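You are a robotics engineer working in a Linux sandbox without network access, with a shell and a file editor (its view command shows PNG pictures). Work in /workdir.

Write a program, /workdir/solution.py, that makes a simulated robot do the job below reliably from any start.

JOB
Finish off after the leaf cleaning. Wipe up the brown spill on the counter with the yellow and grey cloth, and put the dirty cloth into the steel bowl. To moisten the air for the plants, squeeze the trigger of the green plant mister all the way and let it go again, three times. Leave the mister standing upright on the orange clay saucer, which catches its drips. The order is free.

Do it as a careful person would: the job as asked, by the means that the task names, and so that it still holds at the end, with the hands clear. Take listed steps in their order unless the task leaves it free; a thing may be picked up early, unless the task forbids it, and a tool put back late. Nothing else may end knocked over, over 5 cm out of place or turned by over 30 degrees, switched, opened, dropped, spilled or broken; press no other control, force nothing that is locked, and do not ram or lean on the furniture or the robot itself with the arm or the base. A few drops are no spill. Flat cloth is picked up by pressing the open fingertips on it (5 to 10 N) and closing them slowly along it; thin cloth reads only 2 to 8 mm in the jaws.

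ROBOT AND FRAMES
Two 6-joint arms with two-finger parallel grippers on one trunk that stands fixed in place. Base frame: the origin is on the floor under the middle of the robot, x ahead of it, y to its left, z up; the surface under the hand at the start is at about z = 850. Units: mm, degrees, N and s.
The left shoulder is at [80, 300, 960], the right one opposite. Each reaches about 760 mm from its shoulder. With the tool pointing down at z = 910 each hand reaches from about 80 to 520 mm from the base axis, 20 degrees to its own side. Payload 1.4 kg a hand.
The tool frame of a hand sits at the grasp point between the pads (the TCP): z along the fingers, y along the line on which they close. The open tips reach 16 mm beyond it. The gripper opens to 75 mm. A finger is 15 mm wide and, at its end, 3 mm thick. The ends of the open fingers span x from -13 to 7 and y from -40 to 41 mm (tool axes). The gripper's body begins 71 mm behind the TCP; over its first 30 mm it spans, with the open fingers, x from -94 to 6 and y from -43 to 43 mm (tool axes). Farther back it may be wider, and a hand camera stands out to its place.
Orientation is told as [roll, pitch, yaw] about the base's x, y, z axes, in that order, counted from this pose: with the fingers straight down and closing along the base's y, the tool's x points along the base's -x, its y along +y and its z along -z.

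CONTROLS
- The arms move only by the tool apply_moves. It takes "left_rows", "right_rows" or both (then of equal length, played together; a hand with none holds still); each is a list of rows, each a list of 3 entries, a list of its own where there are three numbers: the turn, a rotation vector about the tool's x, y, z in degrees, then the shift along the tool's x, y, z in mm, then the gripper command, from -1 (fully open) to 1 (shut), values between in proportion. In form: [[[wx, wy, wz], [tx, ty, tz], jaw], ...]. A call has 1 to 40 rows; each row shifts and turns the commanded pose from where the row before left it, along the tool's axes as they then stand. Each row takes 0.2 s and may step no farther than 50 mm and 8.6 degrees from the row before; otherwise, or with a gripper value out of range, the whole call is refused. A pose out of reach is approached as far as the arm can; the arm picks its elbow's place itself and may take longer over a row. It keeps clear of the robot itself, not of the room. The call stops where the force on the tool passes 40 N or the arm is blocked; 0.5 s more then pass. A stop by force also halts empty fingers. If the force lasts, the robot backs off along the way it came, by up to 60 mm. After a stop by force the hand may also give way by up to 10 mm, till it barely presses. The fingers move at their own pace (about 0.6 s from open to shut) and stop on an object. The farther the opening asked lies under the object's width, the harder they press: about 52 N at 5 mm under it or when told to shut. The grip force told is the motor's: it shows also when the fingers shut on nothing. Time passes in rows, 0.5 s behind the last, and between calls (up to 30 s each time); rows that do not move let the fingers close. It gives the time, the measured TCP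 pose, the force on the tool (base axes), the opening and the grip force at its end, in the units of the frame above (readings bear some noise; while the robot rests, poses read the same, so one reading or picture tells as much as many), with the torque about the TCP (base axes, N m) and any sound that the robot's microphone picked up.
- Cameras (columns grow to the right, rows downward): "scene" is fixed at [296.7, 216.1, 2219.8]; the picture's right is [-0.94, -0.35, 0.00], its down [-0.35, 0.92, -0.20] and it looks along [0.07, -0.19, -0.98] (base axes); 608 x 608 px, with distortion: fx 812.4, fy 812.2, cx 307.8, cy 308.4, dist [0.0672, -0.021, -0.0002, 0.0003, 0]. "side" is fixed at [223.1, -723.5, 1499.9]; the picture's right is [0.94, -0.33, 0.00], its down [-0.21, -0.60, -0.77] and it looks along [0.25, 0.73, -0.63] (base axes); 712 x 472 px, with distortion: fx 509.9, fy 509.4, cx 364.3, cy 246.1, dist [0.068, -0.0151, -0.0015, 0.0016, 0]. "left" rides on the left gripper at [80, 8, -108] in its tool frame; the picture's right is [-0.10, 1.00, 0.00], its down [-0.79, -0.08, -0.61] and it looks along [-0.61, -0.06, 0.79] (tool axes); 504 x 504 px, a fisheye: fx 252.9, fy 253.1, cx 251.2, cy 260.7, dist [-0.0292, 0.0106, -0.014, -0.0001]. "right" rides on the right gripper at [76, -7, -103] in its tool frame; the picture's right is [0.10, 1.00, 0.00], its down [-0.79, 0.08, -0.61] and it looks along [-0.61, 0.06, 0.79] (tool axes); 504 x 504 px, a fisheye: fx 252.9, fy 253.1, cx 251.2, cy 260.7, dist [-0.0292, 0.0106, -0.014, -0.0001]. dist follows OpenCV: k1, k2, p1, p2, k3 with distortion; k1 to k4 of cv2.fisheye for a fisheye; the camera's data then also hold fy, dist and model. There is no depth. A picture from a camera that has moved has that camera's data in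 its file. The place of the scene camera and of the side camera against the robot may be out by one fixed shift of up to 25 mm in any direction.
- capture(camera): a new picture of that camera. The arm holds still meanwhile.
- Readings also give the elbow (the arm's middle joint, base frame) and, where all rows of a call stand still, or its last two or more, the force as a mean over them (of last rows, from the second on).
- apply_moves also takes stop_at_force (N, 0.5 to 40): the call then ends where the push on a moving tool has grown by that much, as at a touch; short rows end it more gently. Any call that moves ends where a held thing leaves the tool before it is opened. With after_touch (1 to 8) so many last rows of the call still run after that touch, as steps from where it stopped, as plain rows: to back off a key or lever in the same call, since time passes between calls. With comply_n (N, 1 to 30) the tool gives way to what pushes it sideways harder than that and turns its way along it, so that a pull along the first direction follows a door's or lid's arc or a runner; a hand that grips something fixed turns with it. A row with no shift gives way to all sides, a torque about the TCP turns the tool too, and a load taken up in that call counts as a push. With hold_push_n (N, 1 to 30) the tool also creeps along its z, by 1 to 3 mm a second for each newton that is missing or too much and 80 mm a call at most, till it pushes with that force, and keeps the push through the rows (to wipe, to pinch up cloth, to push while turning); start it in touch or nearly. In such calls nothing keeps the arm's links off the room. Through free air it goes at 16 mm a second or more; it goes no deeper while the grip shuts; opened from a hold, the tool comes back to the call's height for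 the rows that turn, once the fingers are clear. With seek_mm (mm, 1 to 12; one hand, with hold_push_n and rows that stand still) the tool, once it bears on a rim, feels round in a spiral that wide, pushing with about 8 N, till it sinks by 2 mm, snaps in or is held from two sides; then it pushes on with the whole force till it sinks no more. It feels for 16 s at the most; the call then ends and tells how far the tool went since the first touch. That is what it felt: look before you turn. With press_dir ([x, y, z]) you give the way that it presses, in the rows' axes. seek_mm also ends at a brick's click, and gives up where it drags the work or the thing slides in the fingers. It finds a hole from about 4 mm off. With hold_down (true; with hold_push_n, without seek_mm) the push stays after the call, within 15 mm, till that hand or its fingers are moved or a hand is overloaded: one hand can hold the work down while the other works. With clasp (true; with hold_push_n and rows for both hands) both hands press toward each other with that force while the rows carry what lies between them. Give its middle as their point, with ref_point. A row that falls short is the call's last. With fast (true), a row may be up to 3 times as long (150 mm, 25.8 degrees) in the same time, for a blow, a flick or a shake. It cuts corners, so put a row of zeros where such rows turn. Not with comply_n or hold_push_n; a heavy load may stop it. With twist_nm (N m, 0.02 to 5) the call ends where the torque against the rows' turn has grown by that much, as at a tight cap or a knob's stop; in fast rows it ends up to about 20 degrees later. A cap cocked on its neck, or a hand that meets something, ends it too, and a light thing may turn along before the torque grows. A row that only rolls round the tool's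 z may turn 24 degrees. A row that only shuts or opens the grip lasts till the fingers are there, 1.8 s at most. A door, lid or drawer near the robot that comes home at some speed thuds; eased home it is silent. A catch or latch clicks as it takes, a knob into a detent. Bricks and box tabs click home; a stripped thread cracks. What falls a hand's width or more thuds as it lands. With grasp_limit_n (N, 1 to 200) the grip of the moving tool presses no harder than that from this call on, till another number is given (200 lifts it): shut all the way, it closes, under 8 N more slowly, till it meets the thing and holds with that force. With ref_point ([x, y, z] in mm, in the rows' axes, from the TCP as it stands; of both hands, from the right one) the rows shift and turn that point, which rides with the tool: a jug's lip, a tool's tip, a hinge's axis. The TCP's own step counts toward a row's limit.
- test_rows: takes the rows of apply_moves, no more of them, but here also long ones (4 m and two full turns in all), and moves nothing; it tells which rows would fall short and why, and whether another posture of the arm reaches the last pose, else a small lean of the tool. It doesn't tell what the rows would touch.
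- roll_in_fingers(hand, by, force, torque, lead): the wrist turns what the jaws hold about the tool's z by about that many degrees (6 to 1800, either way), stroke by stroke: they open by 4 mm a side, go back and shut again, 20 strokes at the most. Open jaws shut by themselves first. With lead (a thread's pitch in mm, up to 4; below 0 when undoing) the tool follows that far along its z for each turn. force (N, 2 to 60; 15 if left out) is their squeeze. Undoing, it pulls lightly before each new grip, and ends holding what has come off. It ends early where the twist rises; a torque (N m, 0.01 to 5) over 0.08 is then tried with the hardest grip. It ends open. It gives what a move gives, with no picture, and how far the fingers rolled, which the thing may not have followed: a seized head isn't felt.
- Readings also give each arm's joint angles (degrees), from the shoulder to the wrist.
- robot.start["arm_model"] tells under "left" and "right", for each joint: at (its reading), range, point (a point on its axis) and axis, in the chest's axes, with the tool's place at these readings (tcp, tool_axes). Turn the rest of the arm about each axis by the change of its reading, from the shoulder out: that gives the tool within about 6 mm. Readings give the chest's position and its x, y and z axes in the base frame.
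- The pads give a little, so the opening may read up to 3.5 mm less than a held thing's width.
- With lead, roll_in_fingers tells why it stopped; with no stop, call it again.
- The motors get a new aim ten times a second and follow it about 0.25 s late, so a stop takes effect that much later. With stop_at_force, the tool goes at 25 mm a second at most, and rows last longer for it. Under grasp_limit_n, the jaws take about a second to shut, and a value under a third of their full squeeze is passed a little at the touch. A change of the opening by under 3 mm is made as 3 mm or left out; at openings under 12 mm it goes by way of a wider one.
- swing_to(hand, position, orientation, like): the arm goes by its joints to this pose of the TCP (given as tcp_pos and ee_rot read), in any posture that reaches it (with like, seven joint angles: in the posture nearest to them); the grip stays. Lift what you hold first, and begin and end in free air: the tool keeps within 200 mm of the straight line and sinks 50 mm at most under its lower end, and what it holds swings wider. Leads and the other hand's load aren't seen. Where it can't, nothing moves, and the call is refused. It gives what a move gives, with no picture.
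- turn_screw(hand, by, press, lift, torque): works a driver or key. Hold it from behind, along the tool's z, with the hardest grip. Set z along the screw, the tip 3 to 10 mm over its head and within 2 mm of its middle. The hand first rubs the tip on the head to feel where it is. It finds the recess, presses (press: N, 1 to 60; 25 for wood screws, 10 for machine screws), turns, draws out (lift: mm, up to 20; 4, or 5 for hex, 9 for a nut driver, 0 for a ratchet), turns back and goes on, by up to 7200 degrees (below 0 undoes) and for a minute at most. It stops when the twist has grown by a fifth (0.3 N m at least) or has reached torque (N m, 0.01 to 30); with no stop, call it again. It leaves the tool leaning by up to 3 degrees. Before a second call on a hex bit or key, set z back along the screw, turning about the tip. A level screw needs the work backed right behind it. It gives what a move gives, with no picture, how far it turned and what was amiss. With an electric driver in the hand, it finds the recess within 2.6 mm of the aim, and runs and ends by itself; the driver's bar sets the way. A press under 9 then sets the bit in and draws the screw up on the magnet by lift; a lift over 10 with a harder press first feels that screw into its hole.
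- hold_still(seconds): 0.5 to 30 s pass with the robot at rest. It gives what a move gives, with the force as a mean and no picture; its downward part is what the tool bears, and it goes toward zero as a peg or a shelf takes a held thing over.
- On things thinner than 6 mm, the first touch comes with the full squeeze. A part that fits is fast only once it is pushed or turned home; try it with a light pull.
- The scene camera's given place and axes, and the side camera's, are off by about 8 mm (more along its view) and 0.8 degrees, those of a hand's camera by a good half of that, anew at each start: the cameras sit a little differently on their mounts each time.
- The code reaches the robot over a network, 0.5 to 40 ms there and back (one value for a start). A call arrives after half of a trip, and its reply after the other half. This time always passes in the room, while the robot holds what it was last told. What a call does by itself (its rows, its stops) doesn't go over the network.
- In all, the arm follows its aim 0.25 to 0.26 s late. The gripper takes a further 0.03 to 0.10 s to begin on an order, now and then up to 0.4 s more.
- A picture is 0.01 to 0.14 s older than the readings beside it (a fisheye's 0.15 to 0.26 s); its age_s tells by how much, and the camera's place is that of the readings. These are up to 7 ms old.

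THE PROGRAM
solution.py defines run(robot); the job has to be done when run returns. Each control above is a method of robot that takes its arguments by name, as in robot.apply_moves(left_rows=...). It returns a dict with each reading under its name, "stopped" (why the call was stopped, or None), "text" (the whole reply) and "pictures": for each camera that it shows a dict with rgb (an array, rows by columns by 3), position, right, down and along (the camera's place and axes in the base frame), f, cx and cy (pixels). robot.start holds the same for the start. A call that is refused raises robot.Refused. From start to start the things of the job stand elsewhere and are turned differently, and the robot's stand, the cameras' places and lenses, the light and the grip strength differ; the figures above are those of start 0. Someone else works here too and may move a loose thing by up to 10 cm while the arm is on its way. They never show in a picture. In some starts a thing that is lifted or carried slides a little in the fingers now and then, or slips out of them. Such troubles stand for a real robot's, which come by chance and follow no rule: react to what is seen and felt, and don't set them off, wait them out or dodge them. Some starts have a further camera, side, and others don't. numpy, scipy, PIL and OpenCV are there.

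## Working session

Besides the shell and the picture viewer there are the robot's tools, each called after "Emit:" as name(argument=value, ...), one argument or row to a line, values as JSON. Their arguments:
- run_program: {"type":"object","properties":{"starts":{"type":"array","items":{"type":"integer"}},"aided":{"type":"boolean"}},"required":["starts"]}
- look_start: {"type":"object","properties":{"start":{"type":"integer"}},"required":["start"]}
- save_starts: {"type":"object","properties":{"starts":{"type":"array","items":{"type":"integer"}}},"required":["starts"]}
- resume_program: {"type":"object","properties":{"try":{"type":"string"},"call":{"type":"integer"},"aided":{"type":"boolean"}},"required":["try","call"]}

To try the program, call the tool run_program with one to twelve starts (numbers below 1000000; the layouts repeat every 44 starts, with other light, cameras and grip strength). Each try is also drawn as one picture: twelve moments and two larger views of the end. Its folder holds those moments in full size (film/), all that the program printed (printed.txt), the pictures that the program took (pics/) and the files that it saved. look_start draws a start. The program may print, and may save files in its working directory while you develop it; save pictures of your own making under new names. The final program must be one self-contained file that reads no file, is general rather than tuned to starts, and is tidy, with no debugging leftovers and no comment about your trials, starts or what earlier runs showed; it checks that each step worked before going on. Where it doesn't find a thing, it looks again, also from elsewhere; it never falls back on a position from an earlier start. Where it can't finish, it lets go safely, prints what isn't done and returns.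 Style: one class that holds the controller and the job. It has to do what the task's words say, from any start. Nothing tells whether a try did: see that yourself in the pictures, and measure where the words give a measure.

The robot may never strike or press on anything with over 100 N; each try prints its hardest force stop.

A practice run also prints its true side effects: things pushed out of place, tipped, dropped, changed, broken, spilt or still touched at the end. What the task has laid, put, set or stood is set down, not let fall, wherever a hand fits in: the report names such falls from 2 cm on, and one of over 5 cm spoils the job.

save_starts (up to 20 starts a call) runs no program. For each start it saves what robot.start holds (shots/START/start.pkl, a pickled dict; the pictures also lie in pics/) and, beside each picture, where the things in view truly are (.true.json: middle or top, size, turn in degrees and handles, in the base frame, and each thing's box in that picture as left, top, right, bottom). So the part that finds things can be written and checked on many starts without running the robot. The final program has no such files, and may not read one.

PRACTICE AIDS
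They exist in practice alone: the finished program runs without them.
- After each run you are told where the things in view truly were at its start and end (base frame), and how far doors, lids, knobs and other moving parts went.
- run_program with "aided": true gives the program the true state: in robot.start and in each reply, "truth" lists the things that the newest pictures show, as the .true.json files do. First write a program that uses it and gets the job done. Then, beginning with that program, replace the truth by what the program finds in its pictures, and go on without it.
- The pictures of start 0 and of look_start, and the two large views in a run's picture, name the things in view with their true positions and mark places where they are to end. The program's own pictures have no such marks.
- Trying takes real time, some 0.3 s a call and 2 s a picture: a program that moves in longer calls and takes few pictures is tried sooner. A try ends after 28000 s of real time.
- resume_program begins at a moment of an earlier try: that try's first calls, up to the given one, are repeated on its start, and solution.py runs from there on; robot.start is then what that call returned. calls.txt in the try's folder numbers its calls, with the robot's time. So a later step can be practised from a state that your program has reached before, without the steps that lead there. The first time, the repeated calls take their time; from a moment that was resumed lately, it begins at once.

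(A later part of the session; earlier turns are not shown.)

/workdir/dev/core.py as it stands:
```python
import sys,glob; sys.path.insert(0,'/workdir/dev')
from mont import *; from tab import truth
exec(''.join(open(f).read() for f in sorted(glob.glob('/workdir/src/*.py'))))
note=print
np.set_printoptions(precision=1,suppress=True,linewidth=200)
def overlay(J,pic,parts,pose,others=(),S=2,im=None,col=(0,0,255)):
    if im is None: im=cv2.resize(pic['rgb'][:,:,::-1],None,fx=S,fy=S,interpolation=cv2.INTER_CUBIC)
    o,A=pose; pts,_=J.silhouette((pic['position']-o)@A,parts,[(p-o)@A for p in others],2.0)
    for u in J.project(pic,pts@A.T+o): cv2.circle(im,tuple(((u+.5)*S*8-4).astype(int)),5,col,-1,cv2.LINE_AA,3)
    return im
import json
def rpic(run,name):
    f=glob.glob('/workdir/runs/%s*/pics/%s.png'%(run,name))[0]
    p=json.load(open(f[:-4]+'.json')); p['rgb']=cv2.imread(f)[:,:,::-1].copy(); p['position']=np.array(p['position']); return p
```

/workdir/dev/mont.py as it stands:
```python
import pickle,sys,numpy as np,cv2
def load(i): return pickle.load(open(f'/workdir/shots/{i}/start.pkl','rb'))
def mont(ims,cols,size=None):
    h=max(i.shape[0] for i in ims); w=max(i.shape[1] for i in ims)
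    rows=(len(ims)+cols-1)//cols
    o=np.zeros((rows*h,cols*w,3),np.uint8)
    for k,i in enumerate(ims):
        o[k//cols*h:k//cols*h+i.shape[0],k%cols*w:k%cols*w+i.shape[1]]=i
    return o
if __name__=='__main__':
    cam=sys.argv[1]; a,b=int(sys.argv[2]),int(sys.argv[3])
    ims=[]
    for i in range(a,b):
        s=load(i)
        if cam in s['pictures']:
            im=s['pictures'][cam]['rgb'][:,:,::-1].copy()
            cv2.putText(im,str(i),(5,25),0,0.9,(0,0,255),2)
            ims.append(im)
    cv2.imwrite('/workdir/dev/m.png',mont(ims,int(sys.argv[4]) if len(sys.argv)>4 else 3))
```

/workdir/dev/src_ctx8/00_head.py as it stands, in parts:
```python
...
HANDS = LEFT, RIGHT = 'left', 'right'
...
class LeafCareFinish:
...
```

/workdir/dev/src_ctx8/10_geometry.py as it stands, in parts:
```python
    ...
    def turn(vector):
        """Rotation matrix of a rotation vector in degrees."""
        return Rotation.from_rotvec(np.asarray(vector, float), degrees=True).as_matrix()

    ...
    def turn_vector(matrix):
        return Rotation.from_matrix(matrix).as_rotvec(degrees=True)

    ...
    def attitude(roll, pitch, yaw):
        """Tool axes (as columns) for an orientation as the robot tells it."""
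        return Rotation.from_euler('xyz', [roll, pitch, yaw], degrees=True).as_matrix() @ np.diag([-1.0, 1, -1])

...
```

View /workdir/runs/031_start113/film.png

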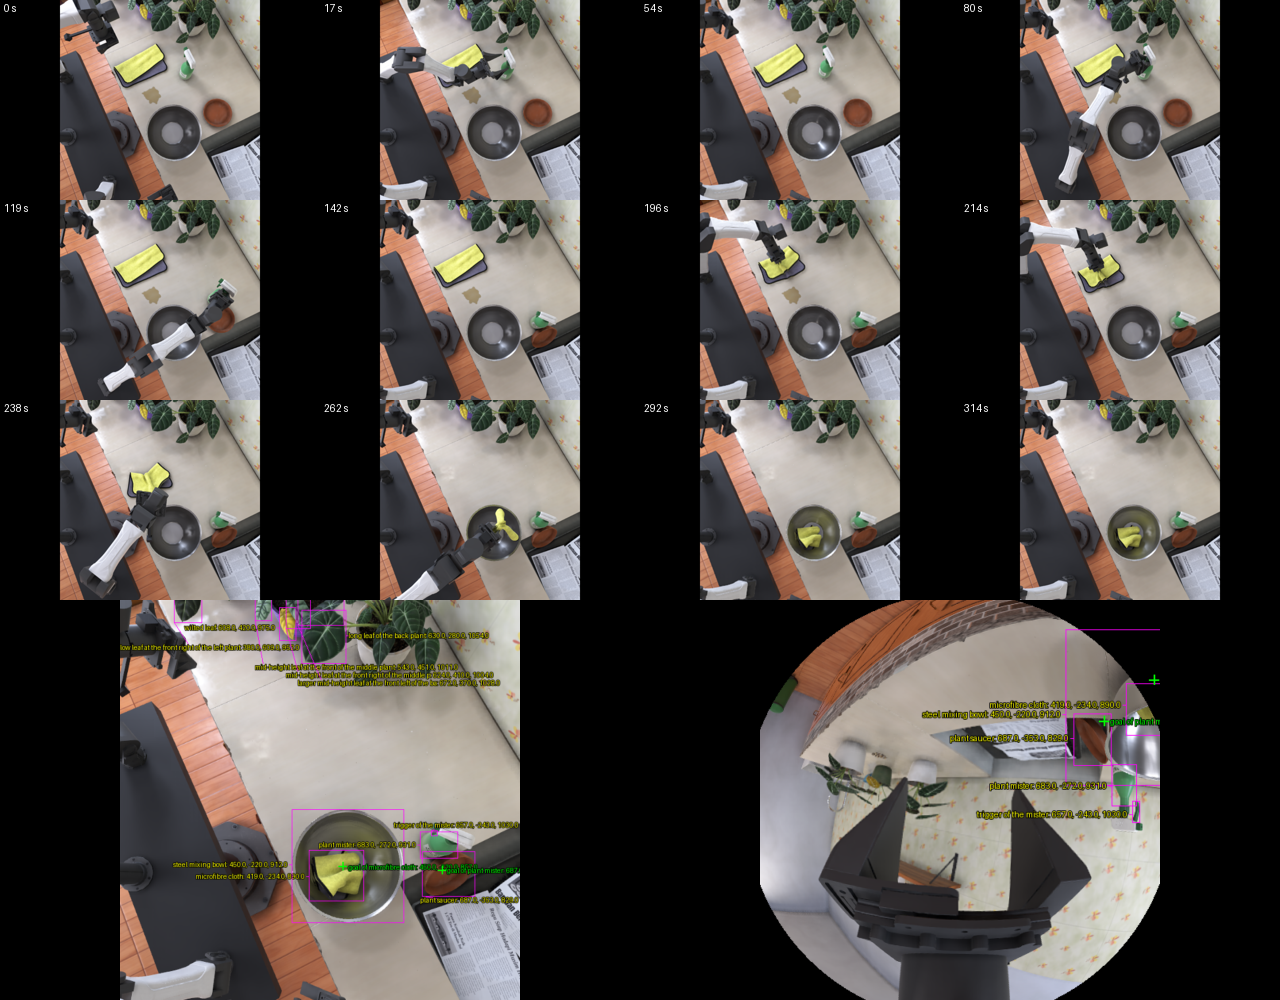

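```bash
cd /workdir && cat dev/lg.py dev/jt.py dev/rows.py; python dev/lg.py 031_start113 70 112 | cut -c1-260
```

```text
import pickle,sys,glob,numpy as np
np.set_printoptions(precision=1,suppress=True,linewidth=200)
# lg.py RUN first last : calls with pose ; lg.py RUN thing : when the thing moved
L=pickle.load(open(glob.glob('/workdir/runs/'+sys.argv[1]+'*/log.pkl')[0],'rb'))
if sys.argv[2].isdigit():
    for i in range(int(sys.argv[2]),int(sys.argv[3])+1):
        k,kw,r=L[i-1]
        h=[x for x in ('left','right') if x+'_rows' in kw]
        if not h:
            T={t['name']:t for t in r.get('truth',[])}; m=T.get('plant mister')
            print(i,k,kw,(m['centre'],m['tilt']) if m else ''); continue
        h=h[0]; rows=kw[h+'_rows']
        print(i,h[0],len(rows),'sum',np.sum([x[1] for x in rows],0),'pos',r[h+'_tcp_pos'],r[h+'_ee_rot'],'F',r[h+'_wrist_force'],'op',r[h+'_opening'],'elb',r[h+'_elbow'])
        for l in r['text'].split('\n'):
            if 'out of reach' in l or 'stopped' in l: print('    ',l[:420])
else:
    last=None
    for i,(k,kw,r) in enumerate(L):
        for t in r.get('truth',[]):
            if sys.argv[2] in t['name'] and 'trigger' not in t['name'] and 'head' not in t['name']:
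                c=np.array(t['centre'])
                if last is None or np.linalg.norm(c-last)>(float(sys.argv[3]) if len(sys.argv)>3 else 2.5): print(i+1,r.get('time_s'),c,t.get('tilt')); last=c
exec(open('/workdir/dev/core.py').read())
import pickle
run,h,a,b=sys.argv[1],sys.argv[2],int(sys.argv[3]),int(sys.argv[4])
class R: pass
r=R(); r.start=load(int(run.split('start')[1])%44); J=LeafCareFinish(r)
L=pickle.load(open('/workdir/runs/%s/log.pkl'%run,'rb'))
def ang(pose):
    p,ax,sp=J.joints(h,pose); u=J.unit(p[2]-p[1]); f=J.unit(p[3]-p[2]); l=J.unit(p[4]-p[3]); el=lambda v:np.degrees(np.arctan2(v[2],np.hypot(*v[:2])))
    return np.array([90-el(u),el(u)-el(f)+13.8,el(f)-el(l)-13.8,sp])
cmd=J.pose(h)
for i,(k,kw,rr) in enumerate(L[:b]):
    if h+'_rows' in kw:
        for w,t,_ in kw[h+'_rows']: cmd=(cmd[0]+cmd[1]@t,cmd[1]@J.turn(w))
    if h+'_tcp_pos' not in rr: continue
    me=(np.array(rr[h+'_tcp_pos']),J.attitude(*rr[h+'_ee_rot']))
    if i+1>=a: print(i+1,k[:4],'cmd',cmd[0],ang(cmd),'meas',me[0],ang(me),'read',np.array(rr[h+'_joint angles'])[[1,3,4]],'OOR' if 'out of reach' in rr['text'] else '',rr['stopped'] or '')
    if rr['stopped']: cmd=me
# rows.py RUN call : commanded poses of a call, rebuilt backward from the measured end pose
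exec(open('/workdir/dev/core.py').read())
import pickle
L=pickle.load(open(glob.glob('/workdir/runs/'+sys.argv[1]+'*/log.pkl')[0],'rb')); n=int(sys.argv[2])
k,kw,r=L[n-1]; h='left' if 'left_rows' in kw else 'right'
class R: pass
rb=R(); rb.start=load(int(sys.argv[1].split('start')[1])%44); J=LeafCareFinish(rb)
prev=[x[2] for x in L[:n-1] if h+'_tcp_pos' in x[2]][-1]
T={}
for _,_,x in L[:n-1]:
    for t in x.get('truth',[]): T[t['name']]=t
J.bowl=np.r_[T['steel mixing bowl']['centre'][:2],850.]-(np.array(eval(sys.argv[3])) if len(sys.argv)>3 else 0)
P,A=np.array(prev[h+'_tcp_pos']),J.attitude(*prev[h+'_ee_rot'])
def show(P,A):
    joints=J.joints(h,(P,A))[0]; sh=np.linspace(0,1,9)[1:,None]
    pts=np.concatenate([*(a+sh*(b-a) for a,b in zip(joints[1:4],joints[2:5])),P+HAND_BALLS[:,:3]@A.T])
    g=J.from_bowl(pts)-np.r_[ARM_RADII,HAND_BALLS[:,3]]; i=np.argmin(g)
    print(P,'tilt %.0f yaw %.0f'%(J.tilt_of(A),J.yaw_of(A)),'gap %.0f'%g[i],'ball',i,pts[i])
show(P,A)
for w,t,j in kw[h+'_rows']:
    P=P+A@t; A=A@J.turn(w); show(P,A)
print('measured end',r[h+'_tcp_pos'])
70 hold_still {'seconds': 0.5} ([661.0, 50.0, 931.0], 0)
71 capture {'camera': 'right'} ([661.0, 50.0, 931.0], 0)
72 r 8 sum [0. 0. 0.] pos [644.9, 53.6, 1024.7] [129.3, -82.4, -127.3] F [-6.6, -4.2, 0.7] op 28.3 elb [234.0, -155.8, 1124.9]
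73 hold_still {'seconds': 0.5} ([661.0, 50.0, 931.0], 0)
74 capture {'camera': 'right'} ([661.0, 50.0, 931.0], 0)
75 r 3 sum [-49.6   6.5   3.7] pos [644.8, 53.4, 1028.2] [130.2, -82.0, -128.2] F [3.5, 2.8, -4.3] op 28.3 elb [234.0, -156.0, 1126.2]
76 r 3 sum [-51.7   7.7   7. ] pos [645.5, 55.7, 1044.4] [115.1, -86.2, -113.1] F [0.9, -0.1, -1.4] op 28.3 elb [231.1, -158.0, 1129.9]
     stopped in row 3 (right hand): the arm was blocked; the commanded pose is now the measured one
77 r 3 sum [-55.3   4.1   2.2] pos [644.7, 55.1, 1036.3] [90.7, -87.8, -88.7] F [0.1, 1.3, -0.6] op 28.3 elb [231.0, -158.0, 1129.1]
     stopped in row 3 (right hand): the arm was blocked; the commanded pose is now the measured one
78 hold_still {'seconds': 0.5} ([654.0, 45.0, 942.0], 6)
79 capture {'camera': 'right'} ([654.0, 45.0, 942.0], 6)
80 capture {'camera': 'scene'} ([654.0, 45.0, 942.0], 6)
81 r 7 sum [-55.5 -94.6  44.4] pos [689.9, -39.8, 1030.2] [67.5, -88.7, -63.8] F [0.2, 0.1, -1.0] op 28.3 elb [245.0, -200.9, 1143.9]
     stopped in row 7 (right hand): the arm was blocked; the commanded pose is now the measured one
82 r 3 sum [-58.5   2.4   2. ] pos [688.8, -39.9, 1029.4] [43.9, -88.7, -40.1] F [-0.4, -0.1, -1.6] op 28.3 elb [244.0, -201.0, 1144.0]
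     stopped in row 3 (right hand): the arm was blocked; the commanded pose is now the measured one
83 hold_still {'seconds': 0.5} ([695.0, -50.0, 934.0], 8)
84 capture {'camera': 'right'} ([695.0, -50.0, 934.0], 8)
85 capture {'camera': 'scene'} ([695.0, -50.0, 934.0], 8)
86 r 6 sum [-55.7 -76.6  30. ] pos [720.4, -114.0, 1029.4] [99.8, -88.5, -94.7] F [0.6, 0.5, -1.0] op 28.3 elb [257.1, -232.0, 1145.0]
     stopped in row 6 (right hand): the arm was blocked; the commanded pose is now the measured one
87 r 3 sum [-60.9   2.3   2.9] pos [720.6, -113.2, 1029.3] [72.8, -88.5, -67.6] F [-1.1, 0.0, -0.8] op 28.3 elb [256.0, -232.2, 1145.9]
     stopped in row 3 (right hand): the arm was blocked; the commanded pose is now the measured one
88 hold_still {'seconds': 0.5} ([727.0, -119.0, 934.0], 7)
89 capture {'camera': 'right'} ([727.0, -119.0, 934.0], 7)
90 capture {'camera': 'scene'} ([727.0, -119.0, 934.0], 7)
91 r 5 sum [-48.8 -59.2   9.7] pos [728.2, -140.1, 1029.1] [87.6, -86.4, -70.8] F [-2.7, -0.9, 0.4] op 28.3 elb [262.2, -257.0, 1147.0]
     stopped in row 5 (right hand): the arm was blocked; the commanded pose is now the measured one
92 r 3 sum [-61.7   3.7   2.8] pos [727.9, -139.1, 1029.4] [85.4, -86.6, -68.4] F [0.2, 0.5, -0.3] op 28.3 elb [261.0, -257.0, 1146.9]
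     stopped in row 3 (right hand): the arm was blocked; the commanded pose is now the measured one
93 hold_still {'seconds': 0.5} ([735.0, -142.0, 934.0], 6)
94 capture {'camera': 'right'} ([735.0, -142.0, 934.0], 6)
95 capture {'camera': 'scene'} ([735.0, -142.0, 934.0], 6)
96 r 5 sum [-44.3 -41.7  -3.7] pos [727.4, -160.6, 1036.6] [75.3, -86.8, -50.4] F [2.1, 3.5, -5.0] op 28.3 elb [262.8, -273.8, 1148.8]
97 capture {'camera': 'scene'} ([734.0, -158.0, 940.0], 6)
98 r 6 sum [-10.5 -48.5 -66.1] pos [694.8, -250.1, 1041.0] [-43.4, -88.8, 78.6] F [12.2, -1.5, -4.0] op 28.3 elb [245.8, -317.1, 1165.1]
99 capture {'camera': 'scene'} ([713.0, -250.0, 946.0], 2)
100 hold_still {'seconds': 0.5} ([715.0, -259.0, 946.0], 2)
101 capture {'camera': 'right'} ([715.0, -259.0, 946.0], 2)
102 capture {'camera': 'scene'} ([715.0, -259.0, 946.0], 2)
103 r 1 sum [ -7.2 -13.   -9.8] pos [693.0, -269.7, 1039.7] [-14.8, -82.9, 48.5] F [-5.5, 1.0, -6.8] op 28.3 elb [240.8, -321.1, 1167.9]
104 hold_still {'seconds': 0.5} ([703.0, -270.0, 946.0], 4)
105 capture {'camera': 'right'} ([703.0, -270.0, 946.0], 4)
106 capture {'camera': 'scene'} ([703.0, -270.0, 946.0], 4)
107 r 2 sum [26.4  5.5 -1.4] pos [691.0, -268.8, 1026.6] [-28.1, -83.9, 61.7] F [6.2, -0.5, -1.7] op 28.3 elb [241.9, -321.0, 1167.1]
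108 r 11 sum [69.8 10.9 -0.6] pos [689.3, -268.4, 1021.0] [-31.7, -83.9, 65.9] F [-3.2, -0.5, 2.3] op 28.3 elb [242.9, -320.9, 1166.9]
109 r 2 sum [11.4  0.9 -0.7] pos [689.6, -267.4, 1020.8] [-36.0, -82.7, 70.7] F [-0.7, 0.7, 3.3] op 28.3 elb [242.9, -320.9, 1166.9]
110 r 1 sum [0. 0. 0.] pos [689.6, -267.4, 1021.0] [-36.0, -82.7, 70.8] F [0.5, 1.0, 2.4] op 28.3 elb [242.9, -320.9, 1166.9]
111 r 6 sum [0. 0. 0.] pos [686.6, -271.5, 1005.7] [-21.4, -80.6, 55.3] F [0.1, 0.0, 1.9] op 46.5 elb [242.9, -320.9, 1166.9]
112 hold_still {'seconds': 0.5} ([702.0, -273.0, 931.0], 0)
```

```bash
cd /workdir && cat > dev/gap.py <<'E'
exec(open('/workdir/dev/core.py').read())
import pickle,os
class R: pass
r=R(); r.start=load(0); J=LeafCareFinish(r)
out=[]
for d in sorted(glob.glob('/workdir/runs/0[23]*')):
    if not os.path.exists(d+'/log.pkl') or int(os.path.basename(d)[:3])<22: continue
    st=int(d.split('start')[1]); L=pickle.load(open(d+'/log.pkl','rb'))
    S=load(st%44)
    for h in HANDS:
        cmd=(np.array(S[h+'_tcp_pos']),J.attitude(*S[h+'_ee_rot'])); me=cmd; oor=False
        for i,(k,kw,rr) in enumerate(L,1):
            if h+'_rows' not in kw: continue
            g0=np.linalg.norm(cmd[0]-me[0]); c0=cmd; m0=me
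            n=len(kw[h+'_rows']); sr=int(rr['stopped'].split()[3]) if rr['stopped'] else n
            for w,t,_ in kw[h+'_rows'][:sr]: cmd=(cmd[0]+cmd[1]@t,cmd[1]@J.turn(w))
            me=(np.array(rr[h+'_tcp_pos']),J.attitude(*rr[h+'_ee_rot']))
            gap=np.linalg.norm(cmd[0]-me[0]); ang=np.linalg.norm(J.turn_vector(cmd[1]@me[1].T))
            b='blocked' in (rr['stopped'] or '')
            if gap>54 or b: out.append((os.path.basename(d),h[0],i,'B' if b else ' ',sr,n,round(g0),round(gap),round(ang,1),'cmdmove',round(np.linalg.norm(cmd[0]-c0[0])),'moved',round(np.linalg.norm(me[0]-m0[0])),'last',round(np.linalg.norm(kw[h+'_rows'][sr-1][1]))))
            if rr['stopped']: cmd=me
for o in out:
    if o[3]=='B': print(*o)
nb=[o for o in out if o[3]!='B']; print(len(nb))
for o in sorted(nb,key=lambda o:-o[7])[:50]: print(*o)
E
python dev/gap.py
```

```text
024_start173 r 137 B 5 5 50 10 1.1 cmdmove 81 moved 97 last 19
025_start253 r 91 B 1 1 53 70 9.2 cmdmove 9 moved 10 last 9
025_start69 r 74 B 4 4 47 79 11.4 cmdmove 53 moved 20 last 13
026_start69 r 71 B 5 5 4 49 7.4 cmdmove 49 moved 1 last 10
031_start113 r 76 B 3 3 39 76 11.2 cmdmove 53 moved 16 last 18
031_start113 r 77 B 3 3 0 64 9.0 cmdmove 56 moved 8 last 19
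031_start113 r 81 B 7 7 0 59 8.2 cmdmove 118 moved 105 last 11
031_start113 r 82 B 3 3 0 59 7.8 cmdmove 59 moved 1 last 20
031_start113 r 86 B 6 6 0 55 6.7 cmdmove 99 moved 81 last 13
031_start113 r 87 B 3 3 0 61 8.2 cmdmove 61 moved 1 last 20
031_start113 r 91 B 5 5 0 58 8.4 cmdmove 77 moved 28 last 4
031_start113 r 92 B 3 3 0 62 7.7 cmdmove 62 moved 1 last 21
87
029_start72 r 93   3 3 160 161 26.9 cmdmove 0 moved 1 last 0
029_start72 r 94   1 1 161 161 27.1 cmdmove 0 moved 1 last 0
029_start72 r 92   8 8 139 160 27.0 cmdmove 183 moved 182 last 24
029_start72 r 191   4 4 153 154 26.8 cmdmove 0 moved 1 last 0
029_start72 r 128   4 4 152 153 26.7 cmdmove 0 moved 2 last 0
029_start72 r 96   18 18 161 152 26.5 cmdmove 441 moved 437 last 0
029_start72 r 91   10 10 9 139 27.9 cmdmove 216 moved 82 last 21
024_start173 r 158   1 1 67 73 9.4 cmdmove 4 moved 3 last 4
025_start253 r 86   1 1 40 73 10.1 cmdmove 15 moved 25 last 15
026_start173 r 130   4 4 49 72 9.0 cmdmove 51 moved 27 last 13
024_start173 r 144   5 5 47 70 10.4 cmdmove 32 moved 46 last 8
024_start173 r 157   1 1 64 67 8.9 cmdmove 3 moved 1 last 3
025_start173 r 162   4 4 52 67 9.7 cmdmove 51 moved 36 last 13
031_start261 r 87   3 3 46 66 8.9 cmdmove 53 moved 32 last 18
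031_start123 r 120   7 7 38 65 8.6 cmdmove 109 moved 110 last 11
024_start173 r 156   1 1 60 64 8.8 cmdmove 12 moved 9 last 12
025_start173 r 184   1 1 44 64 8.9 cmdmove 12 moved 10 last 12
026_start217 r 86   6 6 18 64 8.7 cmdmove 62 moved 16 last 10
024_start173 r 138   3 3 0 63 9.0 cmdmove 62 moved 3 last 21
026_start253 r 83   7 7 41 63 8.5 cmdmove 108 moved 110 last 10
031_start130 r 147   2 2 50 63 8.4 cmdmove 17 moved 4 last 8
026_start217 r 87   3 3 64 62 8.1 cmdmove 40 moved 41 last 13
022_start54 r 89   1 1 35 61 8.2 cmdmove 11 moved 20 last 11
027_start72 r 72   3 3 49 61 7.7 cmdmove 53 moved 40 last 18
027_start72 r 76   6 6 61 61 8.2 cmdmove 87 moved 87 last 10
027_start83 r 76   3 3 48 61 8.0 cmdmove 53 moved 40 last 18
027_start87 r 87   1 1 48 61 8.3 cmdmove 19 moved 19 last 19
028_start79 r 120   3 3 50 61 7.7 cmdmove 46 moved 35 last 15
031_start123 r 114   3 3 51 61 7.9 cmdmove 53 moved 42 last 18
024_start167 r 116   6 6 58 60 7.7 cmdmove 90 moved 86 last 13
024_start173 r 151   5 5 16 60 9.7 cmdmove 28 moved 57 last 4
027_start72 r 80   5 5 43 60 8.1 cmdmove 82 moved 84 last 20
031_start129 r 80   3 3 54 60 8.2 cmdmove 52 moved 46 last 17
022_start48 r 82   4 4 48 59 7.6 cmdmove 53 moved 42 last 13
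022_start48 r 97   1 1 55 59 8.1 cmdmove 8 moved 3 last 8
022_start50 r 146   2 2 48 59 8.7 cmdmove 14 moved 1 last 7
024_start165 r 73   7 7 38 59 8.4 cmdmove 104 moved 98 last 11
024_start167 r 133   1 1 53 59 7.5 cmdmove 6 moved 2 last 6
024_start174 r 135   2 2 46 59 7.8 cmdmove 16 moved 2 last 8
027_start84 r 66   3 3 46 59 7.6 cmdmove 53 moved 40 last 18
028_start77 r 69   3 3 48 59 7.8 cmdmove 53 moved 41 last 18
022_start47 r 91   1 1 54 58 8.2 cmdmove 9 moved 4 last 9
022_start48 r 86   6 6 59 58 8.3 cmdmove 87 moved 85 last 10
024_start165 r 67   4 4 48 58 7.7 cmdmove 53 moved 43 last 13
024_start167 r 112   4 4 46 58 7.5 cmdmove 53 moved 41 last 13
025_start253 r 73   4 4 49 58 7.5 cmdmove 53 moved 43 last 13
025_start253 r 92   3 3 0 58 7.2 cmdmove 63 moved 5 last 21
026_start173 r 136   6 6 53 58 8.7 cmdmove 98 moved 99 last 18
026_start253 r 76   4 4 50 58 7.8 cmdmove 53 moved 45 last 13
028_start77 r 83   2 2 48 58 8.1 cmdmove 16 moved 5 last 8
```

```bash
cd /workdir && sed -n 70,112p runs/031_start113/calls.txt | cut -c1-150; python - <<'E'
import pickle
L=pickle.load(open('/workdir/runs/031_start113/log.pkl','rb'))
for i in (75,76,77,81): print(i,L[i-1][1]); print(L[i-1][2]['text'][:900]); print()
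E
```

```text
70 71.3 s hold_still
71 71.3 s capture
72 73.8 s apply_moves
73 74.8 s hold_still
74 74.8 s capture
75 76.0 s apply_moves
76 77.7 s apply_moves
77 79.3 s apply_moves
78 80.3 s hold_still
79 80.4 s capture
80 80.5 s capture
81 87.1 s apply_moves
82 88.7 s apply_moves
83 89.7 s hold_still
84 89.8 s capture
85 89.9 s capture
86 98.0 s apply_moves
87 99.6 s apply_moves
88 100.6 s hold_still
89 100.7 s capture
90 100.8 s capture
91 110.1 s apply_moves
92 111.7 s apply_moves
93 112.8 s hold_still
94 112.8 s capture
95 112.9 s capture
96 119.4 s apply_moves
97 119.5 s capture
98 121.3 s apply_moves
99 121.3 s capture
100 122.5 s hold_still
101 122.5 s capture
102 122.7 s capture
103 123.8 s apply_moves
104 124.8 s hold_still
105 124.8 s capture
106 124.9 s capture
107 126.0 s apply_moves
108 128.9 s apply_moves
109 129.9 s apply_moves
110 130.6 s apply_moves
111 132.5 s apply_moves
112 133.6 s hold_still
75 {'right_rows': [[[-0.04155056438858916, -1.9363246276705028, 1.433331508824951], [-16.608194785252838, 1.7661893988558628, 0.6696352687698373], 1.0], [[-0.04155056438858966, -1.9363246276705044, 1.433331508824953], [-16.526705854726213, 2.180018408292807, 1.2310498534055494], 1.0], [[-0.041550564388589124, -1.936324627670502, 1.4333315088249512], [-16.415971977663222, 2.591036581457764, 1.789514982567737], 1.0]]}
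time_s: 76.0
left_tcp_pos: [315.4, 367.7, 1090.0]
left_ee_rot: [-0.8, -52.1, 16.5]
left_wrist_force: [1.4, 0.1, 1.4]
left_moment: [0.0, -0.02, 0.01]
left_opening: 74.7
left_gripper_force: 0.0
left_joint angles: [-14.5, -35.0, 0.0, 116.3, 46.6, 90.8, 1.2]
left_elbow: [-67.0, 267.1, 1176.2]
right_tcp_pos: [644.8, 53.4, 1028.2]
right_ee_rot: [130.2, -82.0, -128.2]
right_wrist_force: [3.5, 2.8, -4.3]
right_moment: [0.03, -0.08, -0.01]
right_opening: 28.3
right_gripper_force: 53.6
right_joint angles: [39.6, 51.1, 0.0, 70.5, -38.2, 127.7, 2.1]
right_elbow: [234.0, -156.0, 1126.2]
right joints allow a turn about the tool's z of: [110.0, -110.0]
chest position: [0.4, 0.1, 960.1]
chest axes: [[1.0, 0.0, -0.0001], [0.0, 1.0, 0.0], [0.0001, 0.0, 1.0]]

76 {'right_rows': [[[-0.06557418400937376, -0.12221953239499524, 0.04489740195466039], [-17.226630880208294, 2.5602256799869045, 2.2888047793008366], 1.0], [[-0.065574184009374, -0.12221953239499539, 0.04489740195465943], [-17.219695769480907, 2.5710796778159115, 2.32848045514579], 1.0], [[-0.06557418400937391, -0.12221953239499524, 0.044897401954659875], [-17.21266754252657, 2.581882797927659, 2.3681536312871136], 1.0]]}
time_s: 77.7
left_tcp_pos: [315.4, 367.8, 1090.0]
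left_ee_rot: [-0.8, -52.1, 16.5]
left_wrist_force: [1.1, 0.1, 0.0]
left_moment: [0.0, 0.02, 0.03]
left_opening: 74.7
left_gripper_force: 0.0
left_joint angles: [-14.5, -35.0, 0.0, 116.3, 46.6, 90.9, 1.3]
left_elbow: [-67.0, 267.1, 1176.2]
right_tcp_pos: [645.5, 55.7, 1044.4]
right_ee_rot: [115.1, -86.2, -113.1]
right_wrist_force: [0.9, -0.1, -1.4]
right_moment: [0.06, -0.03, 0.02]
right_opening: 28.3
right_gripper_force: 53.7
right_joint angles: [39.7, 50.0, 0.0, 64.9, -26.9, 127.7, 2.2]
right_elbow: [231.1, -158.0, 1129.9]
right joints allow a turn about the tool's z of: [110.0, -120.0]
chest position: [0.4, 0.1, 960.1]
chest axes: [[1.0, 0.0, -0.0001], [0.0, 1.0, 0.0], [0.0001, 0.0, 1.0]]
stops so far: 1
stopped in row 3 (right hand): the arm was blocked; the commanded pose is now the measured one

77 {'right_rows': [[[-0.09330248263139825, -1.8248311584078618, 1.4357445298843508], [-18.50066658444871, 0.9077844140144301, 0.15638019232692552], 1.0], [[-0.09330248263139823, -1.824831158407863, 1.4357445298843516], [-18.45773575754473, 1.3701728555475456, 0.7468657351813341], 1.0], [[-0.09330248263139794, -1.8248311584078618, 1.4357445298843514], [-18.384455262580207, 1.8301442546478193, 1.3362515037144567], 1.0]]}
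time_s: 79.3
left_tcp_pos: [315.4, 367.7, 1090.0]
left_ee_rot: [-0.8, -52.1, 16.5]
left_wrist_force: [-0.1, 0.4, 1.0]
left_moment: [0.0, -0.02, -0.01]
left_opening: 74.7
left_gripper_force: 0.0
left_joint angles: [-14.5, -35.0, 0.0, 116.3, 46.6, 90.9, 1.3]
left_elbow: [-67.0, 267.1, 1176.2]
right_tcp_pos: [644.7, 55.1, 1036.3]
right_ee_rot: [90.7, -87.8, -88.7]
right_wrist_force: [0.1, 1.3, -0.6]
right_moment: [0.06, -0.08, 0.02]
right_opening: 28.3
right_gripper_force: 53.7
right_joint angles: [39.7, 50.1, 0.0, 64.9, -25.0, 127.7, 2.2]
right_elbow: [231.0, -158.0, 1129.1]
right joints allow a turn about the tool's z of: [110.0, -120.0]
chest position: [0.3, 0.1, 960.1]
chest axes: [[1.0, 0.0, 0.0], [0.0, 1.0, 0.0], [0.0, 0.0, 1.0]]
stops so far: 2
stopped in row 3 (right hand): the arm was blocked; the commanded pose is now the measured one

81 {'right_rows': [[[-0.3171406549593172, -1.1205471536544425, 0.29134216007618197], [-8.472429951283063, -15.634523530352036, 7.321935507753406], 1.0], [[-0.32050158391097483, -1.1295769994509657, 0.2679895309486237], [-8.63033743329652, -15.615044257009012, 7.370816076236436], 1.0], [[-0.3234877647685328, -1.120583443781026, 0.2452431609862959], [-8.572627220795654, -15.610503051933838, 7.41219433758054], 1.0], [[-0.32698628643201916, -1.108996771673529, 0.2234421499691669], [-8.502600442332225, -15.605517532322413, 7.4509846267934225], 1.0], [[-0.33088695134850493, -1.0948804502982483, 0.202911626138103], [-8.420832308092796, -15.60037625272603, 7.48658569095264], 1.0], [[-0.23023730689654137, -0.7945679432152402, 0.26439444296859044], [-6.43508409260218, -8.296440544818138, 3.6648221119100968], 1.0], [[-0.23023730689653985, -0.7945679432152382, 0.2643944429685881], [-6.42212367471633, -8.281614041956967, 3.7206653264196747], 1.0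]]}
time_s: 87.1
left_tcp_pos: [315.4, 367.8, 1090.0]
left_ee_rot: [-0.8, -52.1, 16.5]
left_wrist_force: [-0.2, -0.2, -0.1]
left_moment: [-0.01, 0.01, 0.04]
left_opening: 74.7
left_gripper_force: 0.0
left_joint angles: [-14.5, -35.0, 0.0, 116.3, 46.6, 90.9, 1.3]
left_elbow: [-67.0, 267.1, 1176.2]
right_tcp_pos: [689.9, -39.8, 1030.2]
right_ee_rot: [67.5, -88.7, -63.8]
right_wrist_force: [0.2, 0.1, -1.0]
right_moment: [0.06, -0.03, 0.0]
right_opening: 28.3
right_gripper_force: 54.0
right_joint angles: [28.1, 45.9, 0.0, 73.3, -28.7, 114.4, 1.4]
right_elbow: [245.0, -200.9, 1143.9]
right joints allow a turn about the tool's z of: [110.0, -110.0]
chest position: [0.3, 0.1, 960.1]
chest axes: [[1.0, 0.0, -0.0001], [0.0, 1.0, 0.0], [0.0001, 0.0, 1.0]]
stops so far: 3
stopped in row 7 (right hand): the arm was blocked; the commanded pose is now the measured one
```

```bash
cd /workdir && python dev/jt.py 031_start113 right 72 111 | grep -v hold | cut -c1-220; echo;  python dev/jt.py 026_start69 right 68 95 | grep -v hold | cut -c1-220; echo; python dev/jt.py 027_start72 right 68 90 | grep -v hold | cut -c1-220
```

```text
72 appl cmd [ 646.7   53.9 1017.5] [ 52.1  70.5 -38.1  61.8] meas [ 644.9   53.6 1024.7] [ 51.3  70.6 -38.   62. ] read [ 51.3  70.6 -38. ]  
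75 appl cmd [ 644.9   54.  1067.6] [ 49.7  69.3 -41.9  59.4] meas [ 644.8   53.4 1028.2] [ 51.1  70.6 -38.2  62. ] read [ 51.1  70.5 -38.2]  
76 appl cmd [ 642.4   52.4 1120.2] [ 46.3  63.7 -33.3  48.1] meas [ 645.5   55.7 1044.4] [ 50.   65.  -27.   50.6] read [ 50.   64.9 -26.9]  stopped in row 3 (right hand): the arm was blocked; the commanded pose is now t
77 appl cmd [ 644.4   55.  1100. ] [ 47.5  62.5 -29.   45.9] meas [ 644.7   55.1 1036.3] [ 50.1  64.9 -25.1  50.5] read [ 50.1  64.9 -25. ]  stopped in row 3 (right hand): the arm was blocked; the commanded pose is now t
81 appl cmd [ 690.8  -40.2 1089.1] [ 43.5  71.8 -33.3  64.6] meas [ 689.9  -39.8 1030.2] [ 45.9  73.4 -28.8  68.2] read [ 45.9  73.3 -28.7]  stopped in row 7 (right hand): the arm was blocked; the commanded pose is now t
82 appl cmd [ 690.2  -39.7 1088.9] [ 43.3  71.1 -31.1  63.1] meas [ 688.8  -39.9 1029.4] [ 45.7  73.6 -28.2  68.6] read [ 45.7  73.4 -28. ]  stopped in row 3 (right hand): the arm was blocked; the commanded pose is now t
86 appl cmd [ 722.4 -115.4 1084.4] [ 43.1  73.  -33.3  67.4] meas [ 720.4 -114.  1029.4] [ 45.3  75.4 -31.   72.7] read [ 45.4  75.3 -30.9]  stopped in row 6 (right hand): the arm was blocked; the commanded pose is now t
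87 appl cmd [ 720.5 -113.9 1090.5] [ 42.6  73.1 -33.6  67.6] meas [ 720.6 -113.2 1029.3] [ 45.3  74.7 -29.6  71.1] read [ 45.3  74.6 -29.5]  stopped in row 3 (right hand): the arm was blocked; the commanded pose is now t
91 appl cmd [ 735.5 -172.3 1077. ] [ 42.6  74.5 -32.7  70.6] meas [ 728.2 -140.1 1029.1] [ 44.9  75.9 -30.6  73.9] read [ 44.8  75.9 -30.6]  stopped in row 5 (right hand): the arm was blocked; the commanded pose is now t
92 appl cmd [ 728.4 -140.  1091. ] [ 42.2  73.6 -33.3  68.8] meas [ 727.9 -139.1 1029.4] [ 44.8  75.8 -30.3  73.7] read [ 44.8  75.8 -30.3]  stopped in row 3 (right hand): the arm was blocked; the commanded pose is now t
96 appl cmd [ 736.5 -182.  1072.1] [ 43.7  72.6 -30.9  66.4] meas [ 727.4 -160.6 1036.6] [ 44.4  74.2 -27.8  70.1] read [ 44.4  74.2 -27.8]  
98 appl cmd [ 697.9 -256.1 1079. ] [ 37.4  81.2 -33.4  81.4] meas [ 694.8 -250.1 1041. ] [ 39.1  82.2 -30.2  79.3] read [ 39.1  82.1 -30.1]  
103 appl cmd [ 696.2 -272.  1086.7] [ 36.1  75.8 -19.6  73.6] meas [ 693.  -269.7 1039.7] [ 38.   77.9 -17.   78.7] read [ 38.   77.9 -17. ]  
107 appl cmd [ 693.1 -271.1 1059.9] [ 36.7  81.5 -26.5  79.5] meas [ 691.  -268.8 1026.6] [ 38.2  82.3 -23.5  80.6] read [ 38.3  82.2 -23.5]  
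108 appl cmd [ 684.  -269.4  989.7] [ 39.7  84.3 -21.8  79.3] meas [ 689.3 -268.4 1021. ] [ 38.4  83.5 -25.1  79.1] read [ 38.4  83.4 -25. ]  
109 appl cmd [ 681.4 -270.2  978.6] [ 40.   83.5 -17.4  80.2] meas [ 689.6 -267.4 1020.8] [ 38.5  82.7 -23.4  78.7] read [ 38.4  82.7 -23.3]  
110 appl cmd [ 681.4 -270.2  978.6] [ 40.   83.5 -17.4  80.2] meas [ 689.6 -267.4 1021. ] [ 38.5  82.6 -23.3  78.4] read [ 38.4  82.7 -23.3]  
111 appl cmd [ 681.4 -270.2  978.6] [ 40.   83.5 -17.4  80.2] meas [ 686.6 -271.5 1005.7] [ 38.6  83.1 -20.3  80.7] read [ 38.5  83.2 -20.2]  

68 appl cmd [ 648.1   55.8 1024.6] [ 53.   67.8 -37.2  56.2] meas [ 644.8   53.  1023.4] [ 52.2  69.8 -38.9  60.5] read [ 52.2  69.8 -38.9]  
71 appl cmd [ 646.3   55.  1073.4] [ 50.6  67.  -41.3  54.5] meas [ 644.7   53.7 1024.5] [ 52.1  69.9 -39.   60.6] read [ 52.2  69.7 -38.9]  stopped in row 5 (right hand): the arm was blocked; the commanded pose is now t
72 appl cmd [ 643.4   53.4 1079.5] [ 49.4  67.9 -41.2  56.5] meas [ 644.3   54.3 1028.1] [ 51.9  69.7 -39.   60.3] read [ 51.9  69.7 -39. ]  
73 appl cmd [ 642.4   48.9 1127.2] [ 46.5  62.  -32.3  45. ] meas [ 645.    51.7 1075.4] [ 48.8  64.2 -30.3  49.2] read [ 48.8  64.2 -30.2]  
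74 appl cmd [ 642.9   54.1 1108. ] [ 47.6  63.4 -33.7  47.7] meas [ 644.8   53.7 1073.4] [ 49.   64.4 -30.4  49.4] read [ 49.   64.3 -30.4]  
75 appl cmd [ 643.4   51.8 1104.3] [ 47.8  63.8 -34.1  48.4] meas [ 644.2   52.5 1071.1] [ 49.   64.7 -30.5  50. ] read [ 49.   64.6 -30.5]  
79 appl cmd [ 674.1  -18.1 1127.1] [ 41.5  71.8 -37.2  64.6] meas [ 679.   -16.8 1076.9] [ 44.1  72.4 -33.1  66. ] read [ 44.   72.4 -33.1]  
81 appl cmd [ 716.   -96.1 1121.3] [ 42.3  71.5 -36.9  64.1] meas [ 717.4  -97.5 1074.7] [ 43.7  73.5 -33.6  68.5] read [ 43.7  73.5 -33.5]  
83 appl cmd [ 722.2 -166.5 1129.1] [ 39.2  76.6 -40.2  75.5] meas [ 727.6 -165.5 1074.1] [ 41.7  77.3 -35.4  77.3] read [ 41.7  77.2 -35.2]  
85 appl cmd [ 688.5 -220.6 1100.4] [ 41.1  74.9 -38.4  55.5] meas [ 686.1 -219.7 1081.3] [ 40.9  76.8 -36.2  56.5] read [ 40.9  76.8 -36.2]  
90 appl cmd [ 687.  -228.9 1100.1] [ 40.7  75.  -37.4  53.7] meas [ 686.  -228.5 1077.9] [ 41.1  76.7 -35.6  54.6] read [ 41.1  76.7 -35.6]  
91 appl cmd [ 688.1 -226.6 1093.3] [ 41.3  74.9 -36.9  53.4] meas [ 686.2 -227.2 1071.4] [ 41.6  76.6 -35.2  53.9] read [ 41.6  76.6 -35.1]  
92 appl cmd [ 690.2 -228.9 1091.3] [ 41.6  74.7 -36.8  54.6] meas [ 687.2 -227.9 1068.5] [ 41.9  76.6 -35.2  54.2] read [ 41.8  76.7 -35.1]  

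68 appl cmd [671.1  49.  996.3] [ 56.3  61.7 -26.8  44.5] meas [667.8  49.1 995.5] [ 55.7  63.1 -27.8  47.1] read [ 55.8  62.9 -27.6]  
71 appl cmd [ 671.5   50.7 1048.7] [ 53.9  60.6 -30.7  42.4] meas [ 668.3   49.6 1000.3] [ 55.5  62.7 -27.5  46.2] read [ 55.6  62.4 -27.4]  
72 appl cmd [ 668.6   48.5 1101.4] [ 50.9  54.3 -22.   32. ] meas [ 669.5   50.4 1040.2] [ 53.8  56.5 -19.3  35.4] read [ 53.9  56.2 -19.2]  
76 appl cmd [ 706.7  -28.8 1109.6] [ 46.1  62.4 -25.9  45.7] meas [ 708.3  -27.4 1049. ] [ 48.8  63.8 -22.   48.3] read [ 48.9  63.6 -21.9]  
78 appl cmd [ 748.2 -112.5 1102.3] [ 48.4  59.2 -24.2  39.9] meas [ 746.1 -112.2 1059.7] [ 49.3  61.4 -21.   43.9] read [ 49.3  61.2 -20.9]  
80 appl cmd [ 749.7 -194.6 1105.9] [ 45.9  63.4 -26.8  47.6] meas [ 750.8 -195.4 1046. ] [ 48.3  65.2 -22.8  51.1] read [ 48.4  65.1 -22.7]  
82 appl cmd [ 706.  -247.8 1077.7] [ 44.9  68.3 -28.3  56.1] meas [ 704.2 -246.3 1034.6] [ 46.6  69.9 -23.9  56.6] read [ 46.7  69.7 -23.7]  
87 appl cmd [ 704.6 -241.2 1050. ] [ 45.7  74.2 -36.1  58.4] meas [ 701.  -244.  1019.1] [ 46.4  75.2 -31.2  58. ] read [ 46.6  74.9 -31. ]  
88 appl cmd [ 705.6 -240.2 1048.6] [ 46.3  73.4 -35.8  57.7] meas [ 700.8 -242.9 1017.6] [ 46.6  75.1 -31.1  57.5] read [ 46.7  74.9 -31. ]  
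89 appl cmd [ 703.1 -241.2 1001. ] [ 48.5  75.8 -33.6  58.6] meas [ 701.3 -243.9 1002.5] [ 47.9  75.6 -31.9  57.5] read [ 48.   75.5 -31.9]  
90 appl cmd [ 702.6 -242.4 1006.8] [ 48.   75.1 -32.4  57.7] meas [ 701.3 -243.8 1003.3] [ 47.9  75.6 -31.9  57.5] read [ 47.9  75.5 -31.9]  
```

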